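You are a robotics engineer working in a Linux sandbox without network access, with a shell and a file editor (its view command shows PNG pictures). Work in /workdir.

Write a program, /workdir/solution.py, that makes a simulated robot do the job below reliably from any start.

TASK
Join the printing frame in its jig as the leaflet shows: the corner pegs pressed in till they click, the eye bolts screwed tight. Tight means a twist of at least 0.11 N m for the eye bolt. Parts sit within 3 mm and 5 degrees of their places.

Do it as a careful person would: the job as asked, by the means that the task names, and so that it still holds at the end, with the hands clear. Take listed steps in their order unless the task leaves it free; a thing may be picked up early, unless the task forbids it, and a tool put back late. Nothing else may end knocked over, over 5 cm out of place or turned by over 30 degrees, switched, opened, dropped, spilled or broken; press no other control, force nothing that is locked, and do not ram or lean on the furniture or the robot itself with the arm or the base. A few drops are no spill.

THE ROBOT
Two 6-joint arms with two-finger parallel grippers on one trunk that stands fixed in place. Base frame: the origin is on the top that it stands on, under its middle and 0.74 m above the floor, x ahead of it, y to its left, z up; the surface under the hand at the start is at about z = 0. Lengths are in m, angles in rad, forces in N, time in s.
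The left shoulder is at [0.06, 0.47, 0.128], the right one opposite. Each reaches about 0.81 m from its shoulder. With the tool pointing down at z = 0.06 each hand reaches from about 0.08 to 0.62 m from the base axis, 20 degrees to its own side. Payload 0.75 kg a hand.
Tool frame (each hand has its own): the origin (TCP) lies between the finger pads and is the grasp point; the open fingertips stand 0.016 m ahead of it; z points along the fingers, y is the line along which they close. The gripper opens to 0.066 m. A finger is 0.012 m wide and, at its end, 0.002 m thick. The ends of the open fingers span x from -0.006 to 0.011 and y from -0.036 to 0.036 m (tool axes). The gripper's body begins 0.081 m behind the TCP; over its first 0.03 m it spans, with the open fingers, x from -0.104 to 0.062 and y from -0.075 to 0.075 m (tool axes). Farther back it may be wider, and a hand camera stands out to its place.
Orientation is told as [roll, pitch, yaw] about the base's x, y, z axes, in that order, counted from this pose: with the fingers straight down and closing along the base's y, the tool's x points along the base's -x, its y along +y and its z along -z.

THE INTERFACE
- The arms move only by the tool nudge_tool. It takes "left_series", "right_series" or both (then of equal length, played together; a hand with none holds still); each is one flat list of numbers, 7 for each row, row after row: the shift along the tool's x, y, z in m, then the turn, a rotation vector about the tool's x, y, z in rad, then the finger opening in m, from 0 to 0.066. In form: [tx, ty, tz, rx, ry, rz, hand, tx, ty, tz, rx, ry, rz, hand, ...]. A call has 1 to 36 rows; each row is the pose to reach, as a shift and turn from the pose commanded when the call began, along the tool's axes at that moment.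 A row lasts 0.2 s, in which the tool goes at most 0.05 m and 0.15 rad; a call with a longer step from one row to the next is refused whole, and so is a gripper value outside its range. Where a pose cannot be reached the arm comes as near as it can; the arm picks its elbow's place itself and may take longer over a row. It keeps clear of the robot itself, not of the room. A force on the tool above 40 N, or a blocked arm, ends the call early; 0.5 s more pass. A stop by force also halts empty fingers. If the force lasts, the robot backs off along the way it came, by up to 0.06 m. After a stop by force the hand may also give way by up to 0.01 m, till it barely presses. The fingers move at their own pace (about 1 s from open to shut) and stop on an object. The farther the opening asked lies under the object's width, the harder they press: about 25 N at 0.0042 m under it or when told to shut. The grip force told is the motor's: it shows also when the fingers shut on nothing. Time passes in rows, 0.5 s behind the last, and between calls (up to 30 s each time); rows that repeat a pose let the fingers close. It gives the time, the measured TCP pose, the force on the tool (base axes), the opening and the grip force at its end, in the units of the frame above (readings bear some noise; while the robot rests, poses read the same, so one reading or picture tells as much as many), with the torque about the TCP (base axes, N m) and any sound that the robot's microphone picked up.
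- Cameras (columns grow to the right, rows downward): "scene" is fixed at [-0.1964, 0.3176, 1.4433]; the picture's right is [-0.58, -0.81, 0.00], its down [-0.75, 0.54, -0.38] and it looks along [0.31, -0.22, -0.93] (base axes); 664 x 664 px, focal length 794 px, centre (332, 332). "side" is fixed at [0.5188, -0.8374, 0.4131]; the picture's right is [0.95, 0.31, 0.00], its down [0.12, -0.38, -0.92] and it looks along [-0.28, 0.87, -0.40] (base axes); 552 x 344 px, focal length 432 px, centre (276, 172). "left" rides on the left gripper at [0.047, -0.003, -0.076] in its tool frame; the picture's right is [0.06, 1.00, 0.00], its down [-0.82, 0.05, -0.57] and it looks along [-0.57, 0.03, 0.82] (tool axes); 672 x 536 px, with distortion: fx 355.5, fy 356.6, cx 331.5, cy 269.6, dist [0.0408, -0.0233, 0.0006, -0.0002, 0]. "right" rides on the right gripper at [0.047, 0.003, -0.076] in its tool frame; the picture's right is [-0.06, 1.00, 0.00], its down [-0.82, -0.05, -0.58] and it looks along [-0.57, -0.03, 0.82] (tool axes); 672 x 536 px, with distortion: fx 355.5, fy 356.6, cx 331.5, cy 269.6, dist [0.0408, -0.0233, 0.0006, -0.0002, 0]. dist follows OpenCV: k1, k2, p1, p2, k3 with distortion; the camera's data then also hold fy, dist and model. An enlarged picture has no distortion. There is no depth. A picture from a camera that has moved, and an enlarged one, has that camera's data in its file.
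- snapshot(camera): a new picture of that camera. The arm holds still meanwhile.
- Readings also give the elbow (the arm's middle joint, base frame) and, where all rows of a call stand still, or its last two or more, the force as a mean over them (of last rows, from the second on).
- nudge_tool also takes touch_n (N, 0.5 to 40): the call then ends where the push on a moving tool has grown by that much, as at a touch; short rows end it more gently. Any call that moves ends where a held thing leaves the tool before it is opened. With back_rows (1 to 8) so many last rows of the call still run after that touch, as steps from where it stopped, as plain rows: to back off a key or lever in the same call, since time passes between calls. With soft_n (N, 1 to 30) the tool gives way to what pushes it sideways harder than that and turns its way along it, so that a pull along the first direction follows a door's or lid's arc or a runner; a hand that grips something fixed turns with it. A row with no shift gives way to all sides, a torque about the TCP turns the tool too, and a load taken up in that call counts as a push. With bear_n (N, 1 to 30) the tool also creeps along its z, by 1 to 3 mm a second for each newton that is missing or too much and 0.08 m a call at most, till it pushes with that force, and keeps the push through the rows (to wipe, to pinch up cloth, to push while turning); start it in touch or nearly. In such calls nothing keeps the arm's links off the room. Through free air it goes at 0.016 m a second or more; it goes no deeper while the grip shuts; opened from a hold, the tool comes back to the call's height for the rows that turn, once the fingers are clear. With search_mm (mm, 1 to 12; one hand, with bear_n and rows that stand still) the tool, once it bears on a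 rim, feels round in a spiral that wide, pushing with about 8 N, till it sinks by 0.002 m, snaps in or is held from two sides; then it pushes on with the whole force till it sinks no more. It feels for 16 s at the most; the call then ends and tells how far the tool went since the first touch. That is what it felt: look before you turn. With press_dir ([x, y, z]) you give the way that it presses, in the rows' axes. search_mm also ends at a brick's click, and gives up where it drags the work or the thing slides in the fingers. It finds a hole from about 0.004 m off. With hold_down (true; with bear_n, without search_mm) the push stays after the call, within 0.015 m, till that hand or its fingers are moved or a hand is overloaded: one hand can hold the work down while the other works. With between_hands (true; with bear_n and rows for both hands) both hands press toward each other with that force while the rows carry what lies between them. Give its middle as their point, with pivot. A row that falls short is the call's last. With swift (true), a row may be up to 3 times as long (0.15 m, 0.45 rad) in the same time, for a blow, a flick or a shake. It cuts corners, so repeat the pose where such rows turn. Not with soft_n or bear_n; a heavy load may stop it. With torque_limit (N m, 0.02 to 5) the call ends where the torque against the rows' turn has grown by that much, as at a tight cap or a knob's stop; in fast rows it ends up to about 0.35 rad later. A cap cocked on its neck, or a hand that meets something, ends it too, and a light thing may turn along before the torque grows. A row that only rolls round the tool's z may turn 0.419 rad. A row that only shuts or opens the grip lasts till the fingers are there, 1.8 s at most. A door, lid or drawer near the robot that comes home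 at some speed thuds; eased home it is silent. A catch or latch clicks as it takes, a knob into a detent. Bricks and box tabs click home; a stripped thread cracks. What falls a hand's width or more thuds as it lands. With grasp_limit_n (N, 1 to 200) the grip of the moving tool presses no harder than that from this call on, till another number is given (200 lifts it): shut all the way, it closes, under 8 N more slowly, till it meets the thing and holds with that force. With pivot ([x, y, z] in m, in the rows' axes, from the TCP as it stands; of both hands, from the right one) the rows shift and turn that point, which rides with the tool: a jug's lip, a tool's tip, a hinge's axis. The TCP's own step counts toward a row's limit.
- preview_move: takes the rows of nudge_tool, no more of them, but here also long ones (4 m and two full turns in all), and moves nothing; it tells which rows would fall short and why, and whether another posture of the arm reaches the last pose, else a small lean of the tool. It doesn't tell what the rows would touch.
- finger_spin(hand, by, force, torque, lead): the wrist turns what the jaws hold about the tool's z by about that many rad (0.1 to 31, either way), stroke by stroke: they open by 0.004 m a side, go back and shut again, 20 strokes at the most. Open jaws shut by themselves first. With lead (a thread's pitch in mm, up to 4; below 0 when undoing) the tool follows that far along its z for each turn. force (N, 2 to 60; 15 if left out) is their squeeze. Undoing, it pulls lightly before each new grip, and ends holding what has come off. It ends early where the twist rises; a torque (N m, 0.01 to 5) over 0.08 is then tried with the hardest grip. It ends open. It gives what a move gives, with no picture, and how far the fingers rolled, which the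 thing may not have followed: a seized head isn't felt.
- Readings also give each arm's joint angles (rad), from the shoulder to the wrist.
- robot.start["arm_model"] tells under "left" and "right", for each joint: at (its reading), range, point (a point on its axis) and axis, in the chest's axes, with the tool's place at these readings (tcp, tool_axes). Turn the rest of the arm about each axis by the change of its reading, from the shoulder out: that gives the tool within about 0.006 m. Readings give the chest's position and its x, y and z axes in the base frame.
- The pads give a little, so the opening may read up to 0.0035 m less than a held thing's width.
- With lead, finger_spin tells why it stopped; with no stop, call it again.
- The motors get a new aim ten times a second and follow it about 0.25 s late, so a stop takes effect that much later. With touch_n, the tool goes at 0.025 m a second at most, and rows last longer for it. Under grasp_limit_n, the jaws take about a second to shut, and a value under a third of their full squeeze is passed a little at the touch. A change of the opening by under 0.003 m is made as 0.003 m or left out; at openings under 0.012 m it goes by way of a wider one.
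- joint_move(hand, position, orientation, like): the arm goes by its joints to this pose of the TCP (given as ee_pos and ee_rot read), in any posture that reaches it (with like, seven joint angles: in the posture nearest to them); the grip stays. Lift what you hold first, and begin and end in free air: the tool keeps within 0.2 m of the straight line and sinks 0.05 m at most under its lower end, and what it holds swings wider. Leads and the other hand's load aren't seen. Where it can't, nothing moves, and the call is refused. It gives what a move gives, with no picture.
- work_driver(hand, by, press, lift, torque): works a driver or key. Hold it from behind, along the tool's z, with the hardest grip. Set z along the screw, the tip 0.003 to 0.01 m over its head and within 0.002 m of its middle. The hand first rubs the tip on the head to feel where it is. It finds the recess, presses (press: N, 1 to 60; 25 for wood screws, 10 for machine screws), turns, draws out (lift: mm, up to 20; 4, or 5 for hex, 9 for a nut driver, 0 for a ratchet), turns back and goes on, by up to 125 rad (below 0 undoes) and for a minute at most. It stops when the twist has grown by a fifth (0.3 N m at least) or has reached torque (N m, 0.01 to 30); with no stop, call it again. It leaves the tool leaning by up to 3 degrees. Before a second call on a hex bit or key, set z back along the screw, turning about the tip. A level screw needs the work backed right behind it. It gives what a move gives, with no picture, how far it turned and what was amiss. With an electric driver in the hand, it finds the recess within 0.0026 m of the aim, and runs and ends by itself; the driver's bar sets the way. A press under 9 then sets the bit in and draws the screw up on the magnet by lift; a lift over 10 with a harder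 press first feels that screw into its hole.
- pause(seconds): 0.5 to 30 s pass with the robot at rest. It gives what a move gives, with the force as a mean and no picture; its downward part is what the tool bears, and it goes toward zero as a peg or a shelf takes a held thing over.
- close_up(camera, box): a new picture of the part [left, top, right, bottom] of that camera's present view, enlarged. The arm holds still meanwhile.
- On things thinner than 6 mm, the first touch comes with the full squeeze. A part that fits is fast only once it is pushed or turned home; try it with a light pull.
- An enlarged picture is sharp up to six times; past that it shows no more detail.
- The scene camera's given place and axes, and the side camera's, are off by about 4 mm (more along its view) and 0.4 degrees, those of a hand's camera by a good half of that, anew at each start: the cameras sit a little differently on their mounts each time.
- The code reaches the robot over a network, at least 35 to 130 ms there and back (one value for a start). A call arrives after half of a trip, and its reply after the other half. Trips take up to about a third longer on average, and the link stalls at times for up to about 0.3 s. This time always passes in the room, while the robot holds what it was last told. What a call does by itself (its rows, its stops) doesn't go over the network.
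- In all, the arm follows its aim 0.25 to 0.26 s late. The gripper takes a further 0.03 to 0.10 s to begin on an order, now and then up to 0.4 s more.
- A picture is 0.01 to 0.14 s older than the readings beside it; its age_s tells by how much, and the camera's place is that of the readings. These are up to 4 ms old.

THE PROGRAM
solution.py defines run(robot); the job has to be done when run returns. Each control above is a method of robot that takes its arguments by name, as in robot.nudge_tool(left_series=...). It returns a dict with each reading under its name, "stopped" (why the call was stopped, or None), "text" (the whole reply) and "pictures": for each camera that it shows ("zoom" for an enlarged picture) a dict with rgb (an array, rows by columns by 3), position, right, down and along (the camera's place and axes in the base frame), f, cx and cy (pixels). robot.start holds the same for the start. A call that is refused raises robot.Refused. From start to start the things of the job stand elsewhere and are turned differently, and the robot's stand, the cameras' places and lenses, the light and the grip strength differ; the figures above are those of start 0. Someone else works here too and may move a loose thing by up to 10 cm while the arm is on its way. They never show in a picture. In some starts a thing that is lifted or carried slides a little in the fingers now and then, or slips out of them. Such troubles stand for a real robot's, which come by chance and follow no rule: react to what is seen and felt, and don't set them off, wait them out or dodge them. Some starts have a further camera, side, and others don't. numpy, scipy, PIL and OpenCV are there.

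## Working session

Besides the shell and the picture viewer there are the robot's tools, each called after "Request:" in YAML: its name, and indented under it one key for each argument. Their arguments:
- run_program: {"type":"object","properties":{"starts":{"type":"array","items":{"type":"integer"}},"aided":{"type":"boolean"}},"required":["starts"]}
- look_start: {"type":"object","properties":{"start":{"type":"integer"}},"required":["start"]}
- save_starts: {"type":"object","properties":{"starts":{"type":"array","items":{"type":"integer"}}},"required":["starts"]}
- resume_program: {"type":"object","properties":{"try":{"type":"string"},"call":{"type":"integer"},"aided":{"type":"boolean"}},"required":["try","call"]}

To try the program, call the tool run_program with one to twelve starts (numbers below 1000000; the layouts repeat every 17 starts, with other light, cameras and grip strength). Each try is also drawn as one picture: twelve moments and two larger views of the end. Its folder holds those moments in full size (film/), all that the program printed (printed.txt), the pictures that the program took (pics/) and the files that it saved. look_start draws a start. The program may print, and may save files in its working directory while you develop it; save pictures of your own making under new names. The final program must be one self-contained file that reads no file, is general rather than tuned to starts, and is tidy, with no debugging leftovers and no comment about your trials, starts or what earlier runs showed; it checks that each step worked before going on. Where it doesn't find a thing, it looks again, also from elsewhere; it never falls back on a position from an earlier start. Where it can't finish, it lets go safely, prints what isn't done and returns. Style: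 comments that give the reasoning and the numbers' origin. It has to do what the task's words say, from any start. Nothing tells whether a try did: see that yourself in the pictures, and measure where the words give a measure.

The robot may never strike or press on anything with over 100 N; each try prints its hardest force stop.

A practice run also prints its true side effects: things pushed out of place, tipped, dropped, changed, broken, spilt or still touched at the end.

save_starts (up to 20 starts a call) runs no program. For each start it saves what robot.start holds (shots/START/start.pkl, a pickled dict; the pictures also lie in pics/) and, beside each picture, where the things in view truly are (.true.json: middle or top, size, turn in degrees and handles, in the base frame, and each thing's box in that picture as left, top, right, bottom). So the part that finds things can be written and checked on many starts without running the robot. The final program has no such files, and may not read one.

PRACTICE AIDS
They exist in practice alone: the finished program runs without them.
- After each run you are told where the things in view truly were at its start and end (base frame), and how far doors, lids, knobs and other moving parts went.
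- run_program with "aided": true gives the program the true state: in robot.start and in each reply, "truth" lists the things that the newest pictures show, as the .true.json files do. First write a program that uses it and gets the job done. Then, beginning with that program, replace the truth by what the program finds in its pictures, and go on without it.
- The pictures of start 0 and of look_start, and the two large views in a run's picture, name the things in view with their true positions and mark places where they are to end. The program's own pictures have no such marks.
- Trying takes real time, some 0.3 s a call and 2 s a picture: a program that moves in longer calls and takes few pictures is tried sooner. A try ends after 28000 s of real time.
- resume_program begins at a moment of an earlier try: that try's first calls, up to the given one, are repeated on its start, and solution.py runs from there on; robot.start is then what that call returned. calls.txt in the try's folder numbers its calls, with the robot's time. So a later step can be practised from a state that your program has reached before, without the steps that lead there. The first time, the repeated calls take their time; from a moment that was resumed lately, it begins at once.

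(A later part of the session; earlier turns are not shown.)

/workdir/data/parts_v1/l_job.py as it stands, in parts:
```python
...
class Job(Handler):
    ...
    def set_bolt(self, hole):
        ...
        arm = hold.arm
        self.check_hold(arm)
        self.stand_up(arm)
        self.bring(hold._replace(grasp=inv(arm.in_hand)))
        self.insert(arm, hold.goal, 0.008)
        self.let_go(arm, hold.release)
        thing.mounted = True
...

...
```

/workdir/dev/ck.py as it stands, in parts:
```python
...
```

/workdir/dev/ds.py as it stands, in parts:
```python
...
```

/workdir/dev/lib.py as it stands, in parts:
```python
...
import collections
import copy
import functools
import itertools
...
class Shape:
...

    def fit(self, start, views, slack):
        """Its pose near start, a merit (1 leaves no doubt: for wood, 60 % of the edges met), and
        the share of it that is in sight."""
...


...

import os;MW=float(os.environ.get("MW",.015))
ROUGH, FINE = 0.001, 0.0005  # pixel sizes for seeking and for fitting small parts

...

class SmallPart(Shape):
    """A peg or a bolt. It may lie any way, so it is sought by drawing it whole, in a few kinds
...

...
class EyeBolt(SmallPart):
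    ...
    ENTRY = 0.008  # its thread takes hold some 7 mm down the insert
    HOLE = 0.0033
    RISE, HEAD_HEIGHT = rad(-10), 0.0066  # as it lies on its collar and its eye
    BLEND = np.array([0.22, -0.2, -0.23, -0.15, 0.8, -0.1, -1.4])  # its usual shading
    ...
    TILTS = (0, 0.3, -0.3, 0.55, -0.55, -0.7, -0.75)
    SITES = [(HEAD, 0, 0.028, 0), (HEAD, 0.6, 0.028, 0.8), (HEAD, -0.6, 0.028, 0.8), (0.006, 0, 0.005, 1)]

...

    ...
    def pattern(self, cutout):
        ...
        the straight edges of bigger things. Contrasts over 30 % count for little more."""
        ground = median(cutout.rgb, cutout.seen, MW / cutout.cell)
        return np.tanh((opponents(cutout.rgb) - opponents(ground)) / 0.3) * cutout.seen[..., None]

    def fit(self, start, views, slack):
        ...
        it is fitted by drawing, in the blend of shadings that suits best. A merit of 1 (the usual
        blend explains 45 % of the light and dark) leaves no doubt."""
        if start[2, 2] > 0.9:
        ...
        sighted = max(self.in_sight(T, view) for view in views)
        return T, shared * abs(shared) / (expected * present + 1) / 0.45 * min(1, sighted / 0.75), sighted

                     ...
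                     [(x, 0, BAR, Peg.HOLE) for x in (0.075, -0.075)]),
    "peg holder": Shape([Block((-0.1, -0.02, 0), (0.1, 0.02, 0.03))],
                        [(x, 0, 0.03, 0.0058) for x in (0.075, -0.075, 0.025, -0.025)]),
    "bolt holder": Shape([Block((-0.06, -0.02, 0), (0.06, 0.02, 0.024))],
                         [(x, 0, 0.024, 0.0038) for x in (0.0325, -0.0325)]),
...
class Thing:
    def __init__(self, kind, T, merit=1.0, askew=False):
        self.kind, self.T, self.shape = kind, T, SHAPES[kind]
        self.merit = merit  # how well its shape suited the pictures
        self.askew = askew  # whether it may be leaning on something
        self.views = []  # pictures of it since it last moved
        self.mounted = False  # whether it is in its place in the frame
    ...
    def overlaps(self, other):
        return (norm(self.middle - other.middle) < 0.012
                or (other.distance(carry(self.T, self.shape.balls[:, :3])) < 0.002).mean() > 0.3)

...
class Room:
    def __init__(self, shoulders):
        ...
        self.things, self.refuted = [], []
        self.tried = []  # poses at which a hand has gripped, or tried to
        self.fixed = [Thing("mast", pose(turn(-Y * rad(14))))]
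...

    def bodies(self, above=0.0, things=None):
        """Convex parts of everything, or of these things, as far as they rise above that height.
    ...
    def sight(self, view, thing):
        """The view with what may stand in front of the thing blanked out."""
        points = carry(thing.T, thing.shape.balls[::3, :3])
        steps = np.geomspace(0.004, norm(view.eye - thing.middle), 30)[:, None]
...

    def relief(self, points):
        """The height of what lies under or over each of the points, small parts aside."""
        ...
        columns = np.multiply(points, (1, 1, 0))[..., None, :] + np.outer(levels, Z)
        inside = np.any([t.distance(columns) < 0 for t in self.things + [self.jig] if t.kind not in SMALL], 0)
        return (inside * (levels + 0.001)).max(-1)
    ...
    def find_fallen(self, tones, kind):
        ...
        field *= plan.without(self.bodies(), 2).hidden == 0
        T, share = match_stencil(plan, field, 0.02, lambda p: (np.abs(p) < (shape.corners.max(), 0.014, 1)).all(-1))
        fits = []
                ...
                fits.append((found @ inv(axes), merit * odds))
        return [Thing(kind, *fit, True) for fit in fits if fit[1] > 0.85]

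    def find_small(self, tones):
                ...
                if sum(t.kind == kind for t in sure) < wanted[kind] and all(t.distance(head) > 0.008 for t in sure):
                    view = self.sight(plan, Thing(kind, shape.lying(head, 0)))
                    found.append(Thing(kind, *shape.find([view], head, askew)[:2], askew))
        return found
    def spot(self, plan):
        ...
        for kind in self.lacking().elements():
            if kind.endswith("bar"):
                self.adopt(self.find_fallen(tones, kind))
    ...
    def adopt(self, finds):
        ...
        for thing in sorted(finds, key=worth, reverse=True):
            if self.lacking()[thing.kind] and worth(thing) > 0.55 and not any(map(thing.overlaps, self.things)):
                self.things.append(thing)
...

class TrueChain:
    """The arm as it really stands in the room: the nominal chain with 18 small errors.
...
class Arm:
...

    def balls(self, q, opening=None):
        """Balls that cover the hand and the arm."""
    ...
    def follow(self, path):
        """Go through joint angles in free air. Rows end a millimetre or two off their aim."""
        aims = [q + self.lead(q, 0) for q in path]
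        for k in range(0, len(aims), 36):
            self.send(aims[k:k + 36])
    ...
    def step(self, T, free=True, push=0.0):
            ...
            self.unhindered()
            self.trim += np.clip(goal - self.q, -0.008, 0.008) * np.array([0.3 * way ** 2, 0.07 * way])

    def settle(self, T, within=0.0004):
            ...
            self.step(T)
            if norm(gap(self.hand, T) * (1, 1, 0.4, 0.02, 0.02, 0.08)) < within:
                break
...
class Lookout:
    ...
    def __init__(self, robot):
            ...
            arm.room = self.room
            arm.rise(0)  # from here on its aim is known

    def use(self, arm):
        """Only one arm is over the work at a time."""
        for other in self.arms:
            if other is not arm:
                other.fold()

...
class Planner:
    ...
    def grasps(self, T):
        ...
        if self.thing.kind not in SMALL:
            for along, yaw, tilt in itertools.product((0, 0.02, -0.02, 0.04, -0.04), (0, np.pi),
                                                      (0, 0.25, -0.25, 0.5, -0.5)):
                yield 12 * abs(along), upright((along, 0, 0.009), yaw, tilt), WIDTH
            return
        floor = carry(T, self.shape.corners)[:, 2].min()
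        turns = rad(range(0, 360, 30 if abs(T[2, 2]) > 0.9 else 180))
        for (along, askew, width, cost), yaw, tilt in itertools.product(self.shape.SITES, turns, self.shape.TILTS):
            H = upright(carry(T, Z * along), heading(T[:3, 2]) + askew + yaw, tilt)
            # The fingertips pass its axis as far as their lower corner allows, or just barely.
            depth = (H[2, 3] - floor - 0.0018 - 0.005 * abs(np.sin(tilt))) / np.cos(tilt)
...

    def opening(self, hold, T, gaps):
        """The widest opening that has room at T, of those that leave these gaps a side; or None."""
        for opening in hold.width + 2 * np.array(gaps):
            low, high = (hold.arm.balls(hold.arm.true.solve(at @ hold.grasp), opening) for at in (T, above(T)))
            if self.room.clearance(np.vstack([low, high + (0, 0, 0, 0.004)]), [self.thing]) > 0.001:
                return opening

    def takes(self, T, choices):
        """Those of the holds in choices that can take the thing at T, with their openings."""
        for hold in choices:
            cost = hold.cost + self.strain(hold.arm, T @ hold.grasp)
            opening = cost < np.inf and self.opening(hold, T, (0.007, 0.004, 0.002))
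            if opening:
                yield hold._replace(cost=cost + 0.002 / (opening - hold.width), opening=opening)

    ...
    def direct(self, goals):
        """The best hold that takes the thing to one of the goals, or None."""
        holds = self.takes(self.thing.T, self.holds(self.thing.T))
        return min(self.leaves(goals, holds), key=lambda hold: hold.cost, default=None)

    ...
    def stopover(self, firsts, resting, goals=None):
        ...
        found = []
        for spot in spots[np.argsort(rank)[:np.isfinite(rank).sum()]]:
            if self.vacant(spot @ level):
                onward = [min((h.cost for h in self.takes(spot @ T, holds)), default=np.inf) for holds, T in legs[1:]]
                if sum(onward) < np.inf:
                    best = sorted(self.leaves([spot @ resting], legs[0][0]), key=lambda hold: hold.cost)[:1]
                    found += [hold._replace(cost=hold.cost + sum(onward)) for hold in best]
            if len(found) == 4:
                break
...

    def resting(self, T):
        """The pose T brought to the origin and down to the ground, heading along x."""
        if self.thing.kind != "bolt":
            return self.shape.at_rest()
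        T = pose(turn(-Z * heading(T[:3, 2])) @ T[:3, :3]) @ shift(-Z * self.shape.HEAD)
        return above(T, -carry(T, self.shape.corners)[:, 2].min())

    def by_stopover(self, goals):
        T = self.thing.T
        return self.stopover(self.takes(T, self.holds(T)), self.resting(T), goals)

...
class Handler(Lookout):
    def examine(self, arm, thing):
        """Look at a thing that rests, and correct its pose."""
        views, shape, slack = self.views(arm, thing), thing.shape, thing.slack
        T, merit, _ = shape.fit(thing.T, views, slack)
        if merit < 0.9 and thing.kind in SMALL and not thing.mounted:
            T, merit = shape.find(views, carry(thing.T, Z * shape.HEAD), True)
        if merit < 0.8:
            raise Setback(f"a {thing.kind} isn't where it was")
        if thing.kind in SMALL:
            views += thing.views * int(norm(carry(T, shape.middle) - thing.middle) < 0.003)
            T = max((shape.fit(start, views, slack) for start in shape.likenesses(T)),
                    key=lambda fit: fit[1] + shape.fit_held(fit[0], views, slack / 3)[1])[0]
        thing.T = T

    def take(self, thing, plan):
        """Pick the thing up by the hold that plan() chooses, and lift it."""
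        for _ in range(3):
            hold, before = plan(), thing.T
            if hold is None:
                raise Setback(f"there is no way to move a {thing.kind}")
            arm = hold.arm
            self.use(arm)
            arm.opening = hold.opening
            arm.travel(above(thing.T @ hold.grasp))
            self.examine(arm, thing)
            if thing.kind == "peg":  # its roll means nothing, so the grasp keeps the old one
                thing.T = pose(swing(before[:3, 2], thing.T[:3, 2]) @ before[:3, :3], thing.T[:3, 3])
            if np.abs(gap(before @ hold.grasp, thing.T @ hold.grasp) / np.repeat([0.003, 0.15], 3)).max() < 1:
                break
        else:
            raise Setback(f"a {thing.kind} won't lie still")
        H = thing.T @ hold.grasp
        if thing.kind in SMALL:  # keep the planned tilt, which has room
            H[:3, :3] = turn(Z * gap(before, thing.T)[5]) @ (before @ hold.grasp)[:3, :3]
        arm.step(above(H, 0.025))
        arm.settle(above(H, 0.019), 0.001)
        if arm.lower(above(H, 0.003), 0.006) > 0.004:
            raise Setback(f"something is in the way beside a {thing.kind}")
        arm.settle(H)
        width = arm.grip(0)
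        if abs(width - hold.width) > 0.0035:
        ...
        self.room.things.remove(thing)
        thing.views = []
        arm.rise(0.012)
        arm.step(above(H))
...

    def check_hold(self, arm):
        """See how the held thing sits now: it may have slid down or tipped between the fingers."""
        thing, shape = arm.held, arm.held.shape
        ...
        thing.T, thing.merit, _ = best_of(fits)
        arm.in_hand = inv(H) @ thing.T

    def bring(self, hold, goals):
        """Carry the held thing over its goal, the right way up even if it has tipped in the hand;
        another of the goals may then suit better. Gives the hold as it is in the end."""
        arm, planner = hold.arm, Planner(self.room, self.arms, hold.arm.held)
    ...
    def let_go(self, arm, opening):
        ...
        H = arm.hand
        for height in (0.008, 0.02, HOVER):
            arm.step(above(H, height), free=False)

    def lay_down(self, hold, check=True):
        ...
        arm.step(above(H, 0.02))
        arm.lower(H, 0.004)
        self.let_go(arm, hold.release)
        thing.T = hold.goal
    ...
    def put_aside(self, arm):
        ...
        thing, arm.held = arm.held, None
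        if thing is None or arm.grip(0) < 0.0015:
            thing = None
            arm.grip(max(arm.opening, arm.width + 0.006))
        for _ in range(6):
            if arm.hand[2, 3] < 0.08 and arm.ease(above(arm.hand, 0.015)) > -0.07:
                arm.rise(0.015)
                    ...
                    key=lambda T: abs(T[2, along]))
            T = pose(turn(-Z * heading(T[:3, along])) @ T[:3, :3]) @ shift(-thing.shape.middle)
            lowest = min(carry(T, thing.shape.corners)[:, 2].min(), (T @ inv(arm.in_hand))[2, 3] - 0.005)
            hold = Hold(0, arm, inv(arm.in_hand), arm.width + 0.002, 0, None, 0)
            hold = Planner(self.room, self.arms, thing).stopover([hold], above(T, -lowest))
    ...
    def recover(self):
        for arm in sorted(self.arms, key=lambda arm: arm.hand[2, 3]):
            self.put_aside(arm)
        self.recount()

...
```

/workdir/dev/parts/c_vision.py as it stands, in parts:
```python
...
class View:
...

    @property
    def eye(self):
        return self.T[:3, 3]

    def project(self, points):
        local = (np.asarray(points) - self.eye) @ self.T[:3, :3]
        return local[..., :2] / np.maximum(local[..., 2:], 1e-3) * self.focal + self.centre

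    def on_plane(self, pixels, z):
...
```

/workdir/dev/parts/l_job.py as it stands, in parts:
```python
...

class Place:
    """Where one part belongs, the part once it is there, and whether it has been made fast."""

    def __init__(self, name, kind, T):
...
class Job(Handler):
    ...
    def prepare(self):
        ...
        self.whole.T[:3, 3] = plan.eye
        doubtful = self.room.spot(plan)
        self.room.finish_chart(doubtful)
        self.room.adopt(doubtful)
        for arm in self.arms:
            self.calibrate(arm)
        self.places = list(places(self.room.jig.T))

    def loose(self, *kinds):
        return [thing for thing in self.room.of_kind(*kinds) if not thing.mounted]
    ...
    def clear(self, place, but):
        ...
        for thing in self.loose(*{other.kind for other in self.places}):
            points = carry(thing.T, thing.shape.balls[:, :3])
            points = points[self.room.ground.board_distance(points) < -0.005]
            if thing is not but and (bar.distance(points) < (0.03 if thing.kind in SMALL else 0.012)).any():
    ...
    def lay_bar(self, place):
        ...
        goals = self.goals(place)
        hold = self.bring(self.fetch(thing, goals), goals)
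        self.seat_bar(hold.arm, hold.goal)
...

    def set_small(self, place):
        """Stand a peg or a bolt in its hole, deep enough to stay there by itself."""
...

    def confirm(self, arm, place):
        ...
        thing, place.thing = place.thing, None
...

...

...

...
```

```bash
cd /workdir/dev; cat > e_tmp.py <<'E'
from ed import *
rep('import os;MW=float(os.environ.get("MW",.015))\n','');rep('MW / cutout','0.016 / cutout')
rep('/ 0.45 * min(1, sighted','/ 0.42 * min(1, sighted');rep('explains 45 %','explains 42 %')
# ---- shapes: leaning is told by the pose itself
redef('slack','''    def leans(self, T):
        """Whether it lies otherwise than on level ground."""
        return False

    def slack(self, askew):
        return LEVEL + askew * np.array([0, 0, 0.004, 0.15, 0.15, 0])
''','Shape')
redef('refit','''    def refit(self, start, views):
        """Like fit; but where it leans or suits poorly, it is sought in all attitudes."""
        askew = self.leans(start)
        fit = self.fit(self.fit(start, views, self.slack(askew))[0], views, self.slack(askew))
        if askew or fit[1] < 1:
            other = self.find(views, start, True)
            return other if other[1] > fit[1] + 0.1 * (not askew) else fit
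        return fit
''','Shape')
redef('refit','','SmallPart')
redef('find','''    def find(self, views, near, askew):
        """The best fit with its head within a centimetre of where it is in the pose near."""
        poses = [self.lying(carry(near, Z * self.HEAD), yaw, *lean) for yaw in rad(range(0, 360, 15))
                 for lean in (self.LEANS if askew else [(0, 0)])]
        return best_of(self.fit(T, views, self.slack(askew)) for T in self.search(views, poses, 0.011, 3 + 2 * askew))

    def leans(self, T):
        return np.hypot(T[2, 2] - np.sin(self.RISE), 0 if self.black else T[2, 0]) > 0.22
''','SmallPart')
rep('''    def fit(self, start, views, slack):
        axes, shape''','''    def leans(self, T):
        return between(T[2, :3] @ self.faces[self.quarter(T)][0][:3, :3], Z) > 0.02

    def find(self, views, near, askew):
        """The best fit from poses round near, which differ in ways that one view can hardly tell."""
        turns = [near[:3, 0] * roll + np.cross(Z, near[:3, 0]) * pitch
                 for roll in (0, 0.3, -0.3) for pitch in (0, 0.06, -0.06)]
        return best_of(self.fit(nudged(near @ shift(self.middle), np.r_[Z * up, step]) @ shift(-self.middle),
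                                views, self.slack(askew)) for up in (0, 0.006, -0.006) for step in turns)

    def fit(self, start, views, slack):
        axes, shape''')
rep('"peg holder": Shape(','"peg holder": Bar(');rep('"bolt holder": Shape(','"bolt holder": Bar(')
rep('merit=1.0, askew=False','merit=1.0');rep("        self.askew = askew  # whether it may be leaning on something\n","")
redef('slack','''    @property
    def askew(self):
        return self.shape.leans(self.T)

    @property
    def points(self):
        return carry(self.T, self.shape.balls[:, :3])
''','Thing')
rep("other.distance(carry(self.T, self.shape.balls[:, :3]))","other.distance(self.points)")
rep("points = carry(thing.T, thing.shape.balls[::3, :3])","points = thing.points[::3]")
rep('''                    view = self.sight(plan, Thing(kind, shape.lying(head, 0)))
                    found.append(Thing(kind, *shape.find([view], head, askew)[:2], askew))''','''                    near = Thing(kind, shape.lying(head, 0))
                    T, merit, _ = shape.find([self.sight(plan, near)], near.T, askew)
                    found.append(Thing(kind, T, merit - 0.08 * askew))''')
rep("Thing(kind, *fit, True)","Thing(kind, *fit)")
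rep('''            if kind.endswith("bar"):''','''            if kind not in SMALL:''')
rep("(shape.corners.max(), 0.014, 1)).all(-1))","shape.corners.max(0) + (0, -0.001, 1)).all(-1))")
rep("worth(thing) > 0.55","worth(thing) > 0.5")
rep('''    def relief(self, points):''','''    def relief(self, points, also=()):''')
rep("for t in self.things + [self.jig] if t.kind not in SMALL], 0)","for t in [self.jig, *self.things, *also] if t.kind not in SMALL], 0)")
rep('''    def bodies(self, above''','''    def tries(self, H):
        """How often a hand has been at that pose before."""
        return sum(norm(gap(H, T) / np.repeat([0.008, 0.25], 3)) < 1 for T in self.tried
                   if abs(H[0, 3] - T[0, 3]) < 0.008)

    def bodies(self, above''')
rep("# poses at which a hand has gripped, or tried to","# poses at which a hand has gripped or looked; a new try takes another")
# ---- arm
rep('''        aims = [q + self.lead(q, 0) for q in path]
''','''        if np.abs(self.aim - self.q - self.lead(self.q, 0)).max() > 0.04:
            self.rise(0)  # something has held the arm back from its last aim
        aims = [q + self.lead(q, 0) for q in path]
''')
rep('''            self.trim += np.clip(goal - self.q, -0.008, 0.008) * np.array([0.3 * way ** 2, 0.07 * way])''','''            way *= not self.borne
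            self.trim += np.clip(goal - self.q, -0.008, 0.008) * np.array([0.3 * way ** 2, 0.07 * way])''')
rep("            if norm(gap(self.hand, T) * (1, 1, 0.4","            if self.borne or norm(gap(self.hand, T) * (1, 1, 0.4")
rep('''    def balls(self, q''','''    @property
    def borne(self):
        """Whether something bears the hand; in free air the force reads up to 4 N."""
        return self.read("force")[2] > 7

    def balls(self, q''')
redef('lower','''    def lower(self, T, pace=0.003, firm=12, way=Z):
        """Go straight down to T in steps, or until something holds the hand up: the more it lags,
        the less than firm (N) it takes to tell that. Gives how far short it has stayed."""
        short = way @ (self.hand - T)[:3, 3]
        for aimed in np.linspace(short, 0, 2 + int(max(short, 0) / pace))[1:]:
            self.step(shift(way * aimed) @ T, free=False)
            short = way @ (self.hand - T)[:3, 3]
            if self.read("force")[2] > max(2.5, firm - 3000 * (short - aimed)):
                break
        return short
''','Arm')
rep('''class TrueChain:''','''def way_out(H):
    """The steepest direction in which the fingers slide along what lies between them."""
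    return unit(Z - H[:3, 1] * H[2, 1])


class TrueChain:''')
# ---- lookout
redef('recount','''    def hover(self, spot, distance):
        """Point a hand at a spot from that distance, each time from another side; gives its arm."""
        choices = []
        for arm, yaw, tilt in itertools.product(self.arms, rad(range(0, 360, 60)), (0, -0.35, -0.7)):
            H = upright(spot, yaw, tilt) @ shift(-Z * distance)
            if arm.ease(H) > 0 and self.room.clearance(arm.balls(arm.true.solve(H), OPEN)) > 0.012:
                choices.append((self.room.tries(H) - tilt - min(arm.ease(H), 0.3), arm, H))
        if not choices:
            raise Setback("no hand can get near enough to look")
        _, arm, H = min(choices, key=lambda choice: choice[0])
        self.room.tried.append(H)
        self.use(arm)
        arm.opening = OPEN
        arm.travel(H)
        return arm

    def recount(self, lost):
        """Find all loose things anew, since one has moved; lost has spots where one was last."""
        plan, room = self.survey(), self.room
        for thing in [thing for thing in room.things if not thing.mounted]:
            view = room.sight(plan, thing)
            T, merit, sighted = thing.shape.fit(thing.T, [view], thing.shape.slack(False))
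            if sighted > 0.5 and (merit < 0.75 * min(1, thing.merit)
                                  or norm(carry(T, thing.shape.middle) - thing.middle) > 0.003):
                room.things.remove(thing)
                lost = lost + [thing.middle]
        room.spot(plan)
        self.search(lost)

    def search(self, lost):
        """Look with the hands for what the scene camera doesn't show: twice where a thing was
        last, then round the jig's corners and the other things that may hide it."""
        room = self.room
        corners = carry(room.jig.T, box_corners((-0.1, -0.07, 0), (0.1, 0.07, 0))[::2])
        for spot in [*lost, *lost, *corners, *(t.middle for t in room.things if t.kind not in SMALL and not t.mounted)]:
            if room.lacking():
                with contextlib.suppress(Setback):
                    view = self.hover(spot * (1, 1, 0), 0.14).look()
                    plan = plan_view(view.eye, spot[:2] - 0.2, spot[:2] + 0.2, 0.0006)
                    paste(plan, view)
                    room.spot(plan)
''','Lookout')
rep("import copy\n","import contextlib\nimport copy\n")
# ---- planner
rep('''            for along, yaw, tilt in itertools.product((0, 0.02, -0.02, 0.04, -0.04), (0, np.pi),
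                                                      (0, 0.25, -0.25, 0.5, -0.5)):
                yield 12 * abs(along), upright((along, 0, 0.009), yaw, tilt), WIDTH
''','''            axes, face = self.shape.faces[self.shape.quarter(T)]
            _, half, top = face.corners.max(0)
            for along, depth, yaw, tilt in itertools.product((0, 0.02, -0.02, 0.04, -0.04), (0.015, 0.009),
                                                             (0, np.pi), (0, 0.25, -0.25, 0.5, -0.5)):
                yield (12 * abs(along) + 60 * (0.015 - depth),
                       axes @ upright((along, 0, top - depth), yaw, tilt), 2 * half)
''')
rep('''        floor = carry(T, self.shape.corners)[:, 2].min()
''','''        floor = max(carry(T, self.shape.corners)[:, 2].min(), self.room.ground.height(carry(T, self.shape.corners)).min())
''')
rep('''            # The fingertips pass its axis''','''            if width == EyeBolt.EYE and abs(H[:3, 1] @ T[:3, 1]) > 0.25:
                continue  # the fingers would tip the eye over
            # The fingertips pass its axis''')
rep('''    SITES = [(HEAD, 0, 0.028, 0), (HEAD, 0.6, 0.028, 0.8), (HEAD, -0.6, 0.028, 0.8), (0.006, 0, 0.005, 1)]''','''    SITES = [(HEAD, 0, EYE, 0), (HEAD, 0.6, EYE, 0.8), (HEAD, -0.6, EYE, 0.8), (0.006, 0, 0.005, 1)]''')
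rep("    HOLE = 0.0033\n","    HOLE, EYE = 0.0033, 0.028  # the insert's radius, and the width of its eye\n")
redef('opening','''    def opening(self, hold, T, gaps):
        """The widest opening that has room at T, of those that leave these gaps a side; or None.
        The room is shared out between the fingers' inner and outer sides."""
        low, high = (hold.arm.true.solve(at @ hold.grasp) for at in (T, above(T)))
        for spare in gaps:
            opening = hold.width + 2 * spare
            balls = np.vstack([hold.arm.balls(low, opening), hold.arm.balls(low, opening + spare - 0.002),
                               hold.arm.balls(high, opening) + (0, 0, 0, 0.004)])
            if self.room.clearance(balls, [self.thing]) > 0.001:
                return opening
''','Planner')
rep('''                yield hold._replace(cost=cost + 0.002 / (opening - hold.width), opening=opening)''','''                cost += 0.004 / (opening - hold.width) + 0.7 * self.room.tries(T @ hold.grasp)
                yield hold._replace(cost=cost, opening=opening)''')
rep('''        holds = self.takes(self.thing.T, self.holds(self.thing.T))
''','''        if self.thing.kind == "bolt" and self.thing.askew:
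            return None  # its eye can't be gripped truly enough
        holds = self.takes(self.thing.T, self.holds(self.thing.T))
''')
rep('''        for spot in spots[np.argsort(rank)[:np.isfinite(rank).sum()]]:
            if self.vacant(spot @ level):
                onward = [min((h.cost for h in self.takes(spot @ T, holds)), default=np.inf) for holds, T in legs[1:]]
                if sum(onward) < np.inf:
                    best = sorted(self.leaves([spot @ resting], legs[0][0]), key=lambda hold: hold.cost)[:1]
                    found += [hold._replace(cost=hold.cost + sum(onward)) for hold in best]
''','''        ranked = spots[np.argsort(rank)[:np.isfinite(rank).sum()]]
        for spot in itertools.islice((spot for spot in ranked if self.vacant(spot @ level)), 400):
            onward = [min((h.cost for h in self.takes(spot @ T, holds)), default=np.inf) for holds, T in legs[1:]]
            if sum(onward) < np.inf:
                best = sorted(self.leaves([spot @ resting], legs[0][0]), key=lambda hold: hold.cost)[:1]
                found += [hold._replace(cost=hold.cost + sum(onward)) for hold in best]
''')
redef('resting','''    def resting(self, T):
        """How a thing taken at T is laid down at the origin, heading along x. A bar on its side
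        tips back at 41 degrees, so it is leant over by 52."""
        if self.thing.kind not in SMALL:
            quarter = self.shape.quarter(T)
            return self.shape.grounded(turn(X * (quarter * np.pi / 2 - np.sign(quarter) * 0.9)))
        if self.thing.kind == "peg":
            return self.shape.at_rest() @ flat(0, 0, 0, np.arctan2(T[2, 0], T[2, 1]))
        return self.shape.grounded(turn(-Z * heading(T[:3, 2])) @ T[:3, :3])
''','Planner')
rep('''    def by_stopover(self''','''    def drag(self):
        """For a thing that no grasp has room for: an arm, the pose of its shut fingers on the thing
        (in a bolt's eye), and the shift that draws it into the open; or None."""
        thing, room, points = self.thing, self.room, self.thing.points
        spot = carry(thing.T, Z * self.shape.HEAD) if thing.kind in SMALL else thing.middle
        spot[2] += {"bolt": 0, "peg": 0.008}.get(thing.kind, 0.012)

        def blocked(steps):
            return (room.relief(points + steps[:, None], room.fixed) > points[:, 2] + 0.003).mean()

        choices = []
        for way in circle(12) * 0.035:
            cost = (100 * blocked(np.outer((0.2, 0.5, 1), way)) + 20 * blocked(way + circle(8) * 0.02)
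                    + 3 * norm(spot + way - room.jig.middle))
            for arm, yaw, tilt in itertools.product(self.arms, rad(range(0, 360, 30)), (0, 0.35, -0.35)):
                path = [upright(spot + way * share, yaw, tilt) for share in (0, 0.5, 1)]
                strain = max(self.strain(arm, H) for H in path)
                if strain < np.inf and room.clearance(np.vstack([arm.balls(arm.true.solve(H), 0) for H in path]),
                                                      [thing]) > 0.001:
                    choices.append((cost + strain + room.tries(path[-1]), arm, path[0], way))
        return min(choices, key=lambda choice: choice[0])[1:] if choices else None

    def by_stopover(self''')
# ---- handler
redef('examine','''    def examine(self, arm, thing):
        """Look at a thing that rests, and correct its pose. Earlier pictures of it count as well
        if they agree, on a pose in which it touches something."""
        shape, room = thing.shape, self.room
        views = [view for view in self.views(arm, thing) if shape.in_sight(thing.T, view) > 0.2]
        T, merit, _ = shape.refit(thing.T, views) if views else (None, 0, 0)
        if merit < (0.62 if thing.kind == "bolt" else 0.8):
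            room.things.remove(thing)
            room.refuted += [thing] * (thing.merit < 1)
            raise Setback(f"a {thing.kind} isn't where it was")
        if thing.views and norm(carry(T, shape.middle) - thing.middle) < 0.02:
            joint, worth, _ = shape.refit(T, views + thing.views)
            if worth > 0.8 * min(merit, thing.merit) and abs(room.clearance(moved_balls(joint, shape.balls), [thing])) < 0.0035:
                T, merit, views = joint, worth, views + thing.views
        if thing.kind == "bolt":
            slack = shape.slack(False)
            T = max((shape.fit(start, views, slack) for start in shape.likenesses(T)),
                    key=lambda fit: fit[1] + shape.fit_held(fit[0], views, slack / 3)[1])[0]
        thing.T, thing.merit, thing.views = T, merit, views[:2] + views[2:][-1:]

    def drag(self, thing):
        """Draw a thing into the open under the shut fingers, pressing with a few newtons."""
        choice = Planner(self.room, self.arms, thing).drag()
        if choice is None:
            raise Setback(f"there is no way to move a {thing.kind}")
        arm, H, way = choice
        self.room.tried.append(shift(way) @ H)
        self.use(arm)
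        arm.opening = 0.0
        arm.travel(above(H))
        arm.look()
        arm.settle(above(H, 0.015), 0.001)
        H = above(H, -0.003)
        short = arm.lower(H, firm=7)
        self.room.things.remove(thing)
        for share in np.linspace(0.15, 1, 7):
            arm.step(shift(way * share) @ above(H, short), False, 4 * (short > 0.001))
            if norm(arm.read("force")) > 15:
                break
        raise Setback(f"a {thing.kind} had to be drawn into the open")
''','Handler')
rep('''        for _ in range(3):
            hold, before = plan(), thing.T
            if hold is None:
                raise Setback(f"there is no way to move a {thing.kind}")
''','''        if thing.askew or thing.merit < 0.85:
            self.examine(self.hover(thing.middle, 0.07), thing)
        for _ in range(4):
            hold, before = plan(), thing.T
            if hold is None:
                self.examine(self.hover(thing.middle, 0.06), thing)
                hold, before = plan() or self.drag(thing), thing.T
''')
rep('''        arm.step(above(H, 0.025))
        arm.settle(above(H, 0.019), 0.001)
        if arm.lower(above(H, 0.003), 0.006) > 0.004:
            raise Setback(f"something is in the way beside a {thing.kind}")
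        arm.settle(H)
''','''        self.room.tried.append(H)
        thing.views, way = [], way_out(H)
        arm.step(shift(way * 0.025) @ H)
        arm.settle(shift(way * 0.019) @ H, 0.001)
        if arm.lower(shift(way * 0.003) @ H, 0.006, way=way) > 0.004:
            raise Setback(f"something is in the way beside a {thing.kind}")
        arm.settle(H)
        if arm.borne:  # the fingertips stand on the ground: ease off, so that they can slide
            arm.rise(0.0003)
''')
rep('''        thing.views = []
        arm.rise(0.012)''','''        arm.rise(0.012)''')
rep('''    def check_hold(self, arm):
        """See how the held thing sits now: it may have slid down or tipped between the fingers."""''','''    def check_hold(self, arm, *guesses):
        """See how the held thing sits now: it may have slid down or tipped between the fingers,
        or be at one of the guessed poses. Gives the views."""''')
rep('''        for _ in range(2):
            fits = [shape.fit_held(T''','''        fits += [shape.fit_held(T, views, basis) for T in guesses]
        for _ in range(2):
            fits = [shape.fit_held(T''')
rep('''        arm.in_hand = inv(H) @ thing.T
''','''        arm.in_hand = inv(H) @ thing.T
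        return views
''')
rep('''            self.check_hold(arm)
            slope''','''            self.check_hold(arm, goal)
            slope''')
rep('''            self.check_hold(arm)
            hold = hold._replace(grasp=inv(arm.in_hand))
            if between(arm.held.T[:3, 2], hold.goal[:3, 2]) < 0.08 and arm.ease(hold.goal @ hold.grasp) > -0.05:
                return hold
''','''            views = self.check_hold(arm)
            hold = hold._replace(grasp=inv(arm.in_hand))
            if between(arm.held.T[:3, 2], hold.goal[:3, 2]) < 0.08 and arm.ease(hold.goal @ hold.grasp) > -0.05:
                return hold, views
''')
rep("Gives the hold as it is in the end.","Gives the hold as it is in the end, and the views.")
redef('insert','''    def insert(self, arm, goal):
        """Lower a held peg or bolt into its hole; gives whether it went in far enough to stand.

        A peg that is caught on the rim feels round for the hole, and again for the lower bar's,
        which draws the two into line. A bolt would only tip in the fingers, so it is set lightly.
        """
        H, depth, peg = goal @ inv(arm.in_hand), arm.held.shape.ENTRY, arm.held.kind == "peg"
        arm.step(above(H, depth + 0.007))
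        arm.settle(above(H, depth + 0.003), 0.0006)
        arm.lower(H, firm=12 if peg else 8)
        for _ in range(4 * peg):
            if arm.hand[2, 3] - H[2, 3] > 0.0015:
                arm.bear(6, search_mm=4)
        if arm.hand[2, 3] - H[2, 3] < depth - 0.004:
            return True
        arm.step(above(H, depth + 0.008), free=False)
        return False
''','Handler')
rep('''        for height in (0.008, 0.02, HOVER):
            arm.step(above(H, height), free=False)''','''        for height in (0.008, 0.02, HOVER):
            arm.step(shift(way_out(H) * height) @ H, free=False)''')
rep('''        arm.lower(H, 0.004)
''','''        arm.lower(H, 0.004, 10)
''')
rep('''        for arm in sorted(self.arms, key=lambda arm: arm.hand[2, 3]):
            self.put_aside(arm)
        self.recount()''','''        lost = [arm.hand[:3, 3] for arm in self.arms if arm.held]
        for arm in sorted(self.arms, key=lambda arm: arm.hand[2, 3]):
            self.put_aside(arm)
        self.recount(lost)''')
rep('''        if thing is None or arm.grip(0) < 0.0015:
            thing = None
            arm.grip(max(arm.opening, arm.width + 0.006))
        for _ in range(6):
            if arm.hand[2, 3] < 0.08 and''','''        arm.rise(0)
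        if thing and arm.grip(0) < 0.0015:
            thing = None
        if not thing and arm.width > arm.opening + 0.002:  # it has shut on something else
            arm.grip(arm.width + 0.008)
        for _ in range(6):
            if (arm.hand[2, 3] < 0.08 or arm.borne) and''')
rep('''            T = pose(turn(-Z * heading(T[:3, along])) @ T[:3, :3]) @ shift(-thing.shape.middle)
            lowest = min(carry(T, thing.shape.corners)[:, 2].min(), (T @ inv(arm.in_hand))[2, 3] - 0.005)
''','''            T = thing.shape.grounded(turn(-Z * heading(T[:3, along])) @ T[:3, :3])
            lowest = min(0, (T @ inv(arm.in_hand))[2, 3] - 0.005)
''')
# ---- job
rep('''        doubtful = self.room.spot(plan)
        self.room.finish_chart(doubtful)
        self.room.adopt(doubtful)
''','''        self.room.spot(plan)
        self.room.finish_chart()
''')
rep('''        self.places = list(places(self.room.jig.T))
''','''        self.places = list(places(self.room.jig.T))
        self.search([])
''')
rep('''            points = carry(thing.T, thing.shape.balls[:, :3])
            points = points[self.room.ground.board_distance(points) < -0.005]''','''            points = thing.points[self.room.ground.board_distance(thing.points) < -0.005]''')
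rep("        hold = self.bring(self.fetch(thing, goals), goals)","        hold, _ = self.bring(self.fetch(thing, goals), goals)")
redef('set_small','''    def sight_hole(self, place, views, held):
        """Correct a place by its hole's dark rim: the frame has 2 mm of play in the jig."""
        views = [view.without(held.bodies(), 3) for view in views]
        fits = [fit_edges(Mouth(held.shape.HOLE), place.T, views, LEVEL, first=step)
                for step in (np.zeros(3), *circle(6) * 0.002)]
        T, met, sighted = best_of(fits)
        if met > 0.7 and sighted > 0.5:
            place.T = shift(T[:3, 3])

    def set_small(self, place):
        """Stand a peg or a bolt in its hole, deep enough to stay there by itself.

        A bolt has to be within 0.7 mm of the hole's middle; if it misses, it tries round about.
        """
        place.T = shift(self.hole(place))
        thing = self.part_for(place)
        if thing.T[2, 2] < 0.97 or norm(thing.T[:2, 3] - place.T[:2, 3]) > 0.004:
            hold = self.fetch(thing, self.goals(place))
            arm, tries = hold.arm, [np.zeros(3)] * 3
            if thing.kind == "bolt":
                self.check_hold(arm)
                self.stand_up(arm)
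                tries += [*circle(5) * 0.0009, *circle(7) * 0.0016]
            for aside in tries:
                hold, views = self.bring(hold, self.goals(place))
                self.sight_hole(place, views, thing)
                goal = pose(hold.goal[:3, :3], place.T[:3, 3] - Z * thing.shape.ENTRY + aside)
                try:
                    if self.insert(arm, goal):
                        break
                except Setback:
                    if arm.width > 0.004:
                        raise
                    break  # it has slipped, maybe into the hole: the next look tells
            else:
                raise Setback(f"the {place.name} won't go into its hole")
            self.let_go(arm, hold.release)
        height = np.clip(thing.T[2, 3] - TOP, -thing.shape.SHANK, -0.004) + TOP
        thing.T = flat(*place.T[:2, 3], height, heading(thing.T[:3, 0]))
        place.thing, thing.mounted = thing, True
''','Job')
redef('confirm','''    def confirm(self, arm, place):
        """See that the part does stand in its hole, and how; if not, it counts as loose again."""
        thing, views = place.thing, self.views(arm, place.thing)
        start = flat(*place.T[:2, 3], thing.T[2, 3], heading(thing.T[:3, 0]))
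        starts = [start @ flat(0, 0, up, yaw) for up in (0, 0.003, -0.003, -0.006, -0.009)
                  for yaw in rad(range(0, 180, 30 if thing.kind == "bolt" else 180))]
        T, merit, _ = best_of(thing.shape.fit(T, views, (0.0005, 0.0005, 0.003, 0.03, 0.03, 0.2)) for T in starts)
        if merit < 0.72 or norm((carry(T, thing.shape.middle) - place.T[:3, 3])[:2]) > 0.004:
            place.thing, thing.mounted = None, False
            raise Setback(f"the {place.name} doesn't stand in its hole")
        thing.T = T
''','Job')
redef('run','''def run(robot):
    job, setbacks = Job(robot), collections.Counter()
    while max(setbacks.values(), default=0) < PATIENCE:
        try:
            if job.places:
                job.recover()
            else:
                job.prepare()
            job.work()
            break
        except Setback as setback:
            print(f"Setback: {setback}.")
            setbacks[sum(place.fast for place in job.places)] += 1
    job.retire()
    left = [place.name for place in job.places if not place.fast]
    print("The frame is joined." if job.places and not left else f"Not done: {', '.join(left) or 'all of it'}.")
''')
rep('''

class Place:''','''PATIENCE = 8  # setbacks at one step before the job is given up


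class Place:''')
E
./py e_tmp.py; ./py build.py x_job.py; grep -n -B2 -A3 "^PATIENCE" parts/l_job.py; python3 - <<'E'
s=open('/workdir/dev/spy.py').read()
s=s.replace("'search','coax'):","'search','coax','drag','hover'):")
s=s.replace("""'merit %.2f %.2f'%state['merit'],'n',state['n'],'v',shot('ex '""","""'merit %.2f/%.2f'%(t.merit,state['merit'][0]),'nv',len(t.views),'askew'*bool(t.askew),'n',state['n'],'v',shot('ex '""")
s=s.replace("""    def pre(s,arm""","""    def confirm(s,arm,p,f=Job.confirm):
        t=p.thing;T0=t.T;state['best']=0
        try: return f(s,arm,p)
        finally: log('  confirm',gap(T0,t.T)*1e3,'z%.1f'%(t.T[2,3]*1e3),'merit %.2f'%state['best'],'v',shot('cf '+t.kind,t.shape,t.T,T0,arm))
    Job.confirm=confirm
    wrap_(Job,'sight_hole',lambda r,c,s,p,*a:log('  hole',gap(c,p.T)[:2]*1e3),lambda s,p,*a:p.T)
    def pre(s,arm""")
s=s.replace("wrap_(c,'fit',lambda r,c,*a,**k:state.update(merit=r[1:],","wrap_(c,'fit',lambda r,c,*a,**k:state.update(merit=r[1:],best=max(r[1],state.get('best',0)),")
open('/workdir/dev/spy.py','w').write(s)
E
cat > t_tmp.py <<'E'
from ds import *
from ck import ck
import re
def first(run): return ck(run,re.search(r'ck_(.*)\.pkl',open(f'/workdir/runs/{run}/log.txt').read())[1])
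for run,n in (('033_start2','033_2_01'),('033_start3','033_3_01'),('033_start4','033_4_01'),('033_start0','033_0_01'),('033_start0','K05')):
    job=first(run);plan,room,truth,d=get(n);room.spot(plan);room.finish_chart();job.room=room
    for a in job.arms: a.room=room;a.held=None
    job.places=list(places(room.jig.T))
    for t in room.things:
        if 'holder' in t.kind or (n[4:5] in '234' and n[0]=='0' and not t.askew): continue
        P=Planner(room,job.arms,t);g=job.goals([p for p in job.places if p.kind==t.kind][0]);t0=time.time();h=P.direct(g);w='direct'
        if not h: h=P.by_stopover(g);w='stop'
        print(n,t.kind,t.askew,w,h and (round(h.cost,2),h.width,h.opening),'%.1fs'%(time.time()-t0),end=' ')
        if t.askew or not h: t0=time.time();r=P.drag();print(r and r[2]*1e3,'%.1fs'%(time.time()-t0),end='')
        print()
t=room.of_kind('short bar')[0];t.T=t.T@t.shape.grounded(turn(X*np.pi/2));P=Planner(room,job.arms,t);t0=time.time();h=P.by_stopover(job.goals(job.places[2]));print(h and h.goal,time.time()-t0)
E
./py t_tmp.py
```

```text
4-
5-TIGHT = 0.33  # N m as read: three times what is asked, as the wrist's own friction shows in it
6:PATIENCE = 8  # setbacks at one step before the job is given up
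7-
8-
9-class Place:
033_2_01 bolt True stop (np.float64(2.4), 0.028, 0.042) 1.1s [-24.75 -24.75   0.  ] 5.3s
033_3_01 bolt True stop (np.float64(2.42), 0.005, 0.019) 0.8s [33.81  9.06  0.  ] 5.6s
033_4_01 peg True stop (np.float64(2.25), 0.018, 0.032) 7.4s [33.81 -9.06  0.  ] 4.2s
033_4_01 peg True direct (np.float64(0.75), 0.018, 0.032) 0.2s [ 9.06 33.81  0.  ] 4.3s
033_0_01 short bar False stop (np.float64(0.84), np.float64(0.03), np.float64(0.044)) 2.9s 
033_0_01 short bar False direct (np.float64(0.85), np.float64(0.03), np.float64(0.044)) 0.4s 
033_0_01 pale bar False direct (np.float64(0.5), np.float64(0.03), np.float64(0.038)) 0.6s 
033_0_01 dark bar False direct (np.float64(0.29), np.float64(0.03), np.float64(0.044)) 0.4s 
033_0_01 bolt False stop (np.float64(1.6), 0.028, 0.042) 0.8s 
033_0_01 bolt False direct (np.float64(1.17), 0.028, 0.042) 0.2s 
033_0_01 peg False direct (np.float64(1.79), 0.018, 0.026) 0.3s 
033_0_01 peg False direct (np.float64(2.31), 0.018, 0.022) 0.3s 
033_0_01 peg False stop (np.float64(2.91), 0.01, 0.018000000000000002) 1.3s 
033_0_01 peg False direct (np.float64(1.72), 0.018, 0.032) 0.2s 
K05 short bar False direct (np.float64(0.69), np.float64(0.03), np.float64(0.038)) 0.3s 
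K05 short bar False stop (np.float64(0.82), np.float64(0.03), np.float64(0.044)) 2.4s 
K05 pale bar False direct (np.float64(0.29), np.float64(0.03), np.float64(0.044)) 0.4s 
K05 dark bar False direct (np.float64(0.29), np.float64(0.03), np.float64(0.044)) 0.2s 
K05 peg False stop (np.float64(2.74), 0.01, 0.018000000000000002) 2.0s 
K05 peg False stop (np.float64(1.56), 0.018, 0.032) 1.5s 
K05 peg False stop (np.float64(1.53), 0.018, 0.032) 1.2s 
K05 bolt False direct (np.float64(1.13), 0.028, 0.042) 0.2s 
K05 bolt True stop (np.float64(2.64), 0.005, 0.013000000000000001) 0.5s [-24.75 -24.75   0.  ] 4.9s
K05 peg True stop None 21.2s [24.75 24.75  0.  ] 4.9s
[[ 0.   -0.78  0.62  0.32]
 [ 1.    0.   -0.    0.05]
 [ 0.    0.62  0.78  0.02]
 [ 0.    0.    0.    1.  ]] 1.4760057926177979
```

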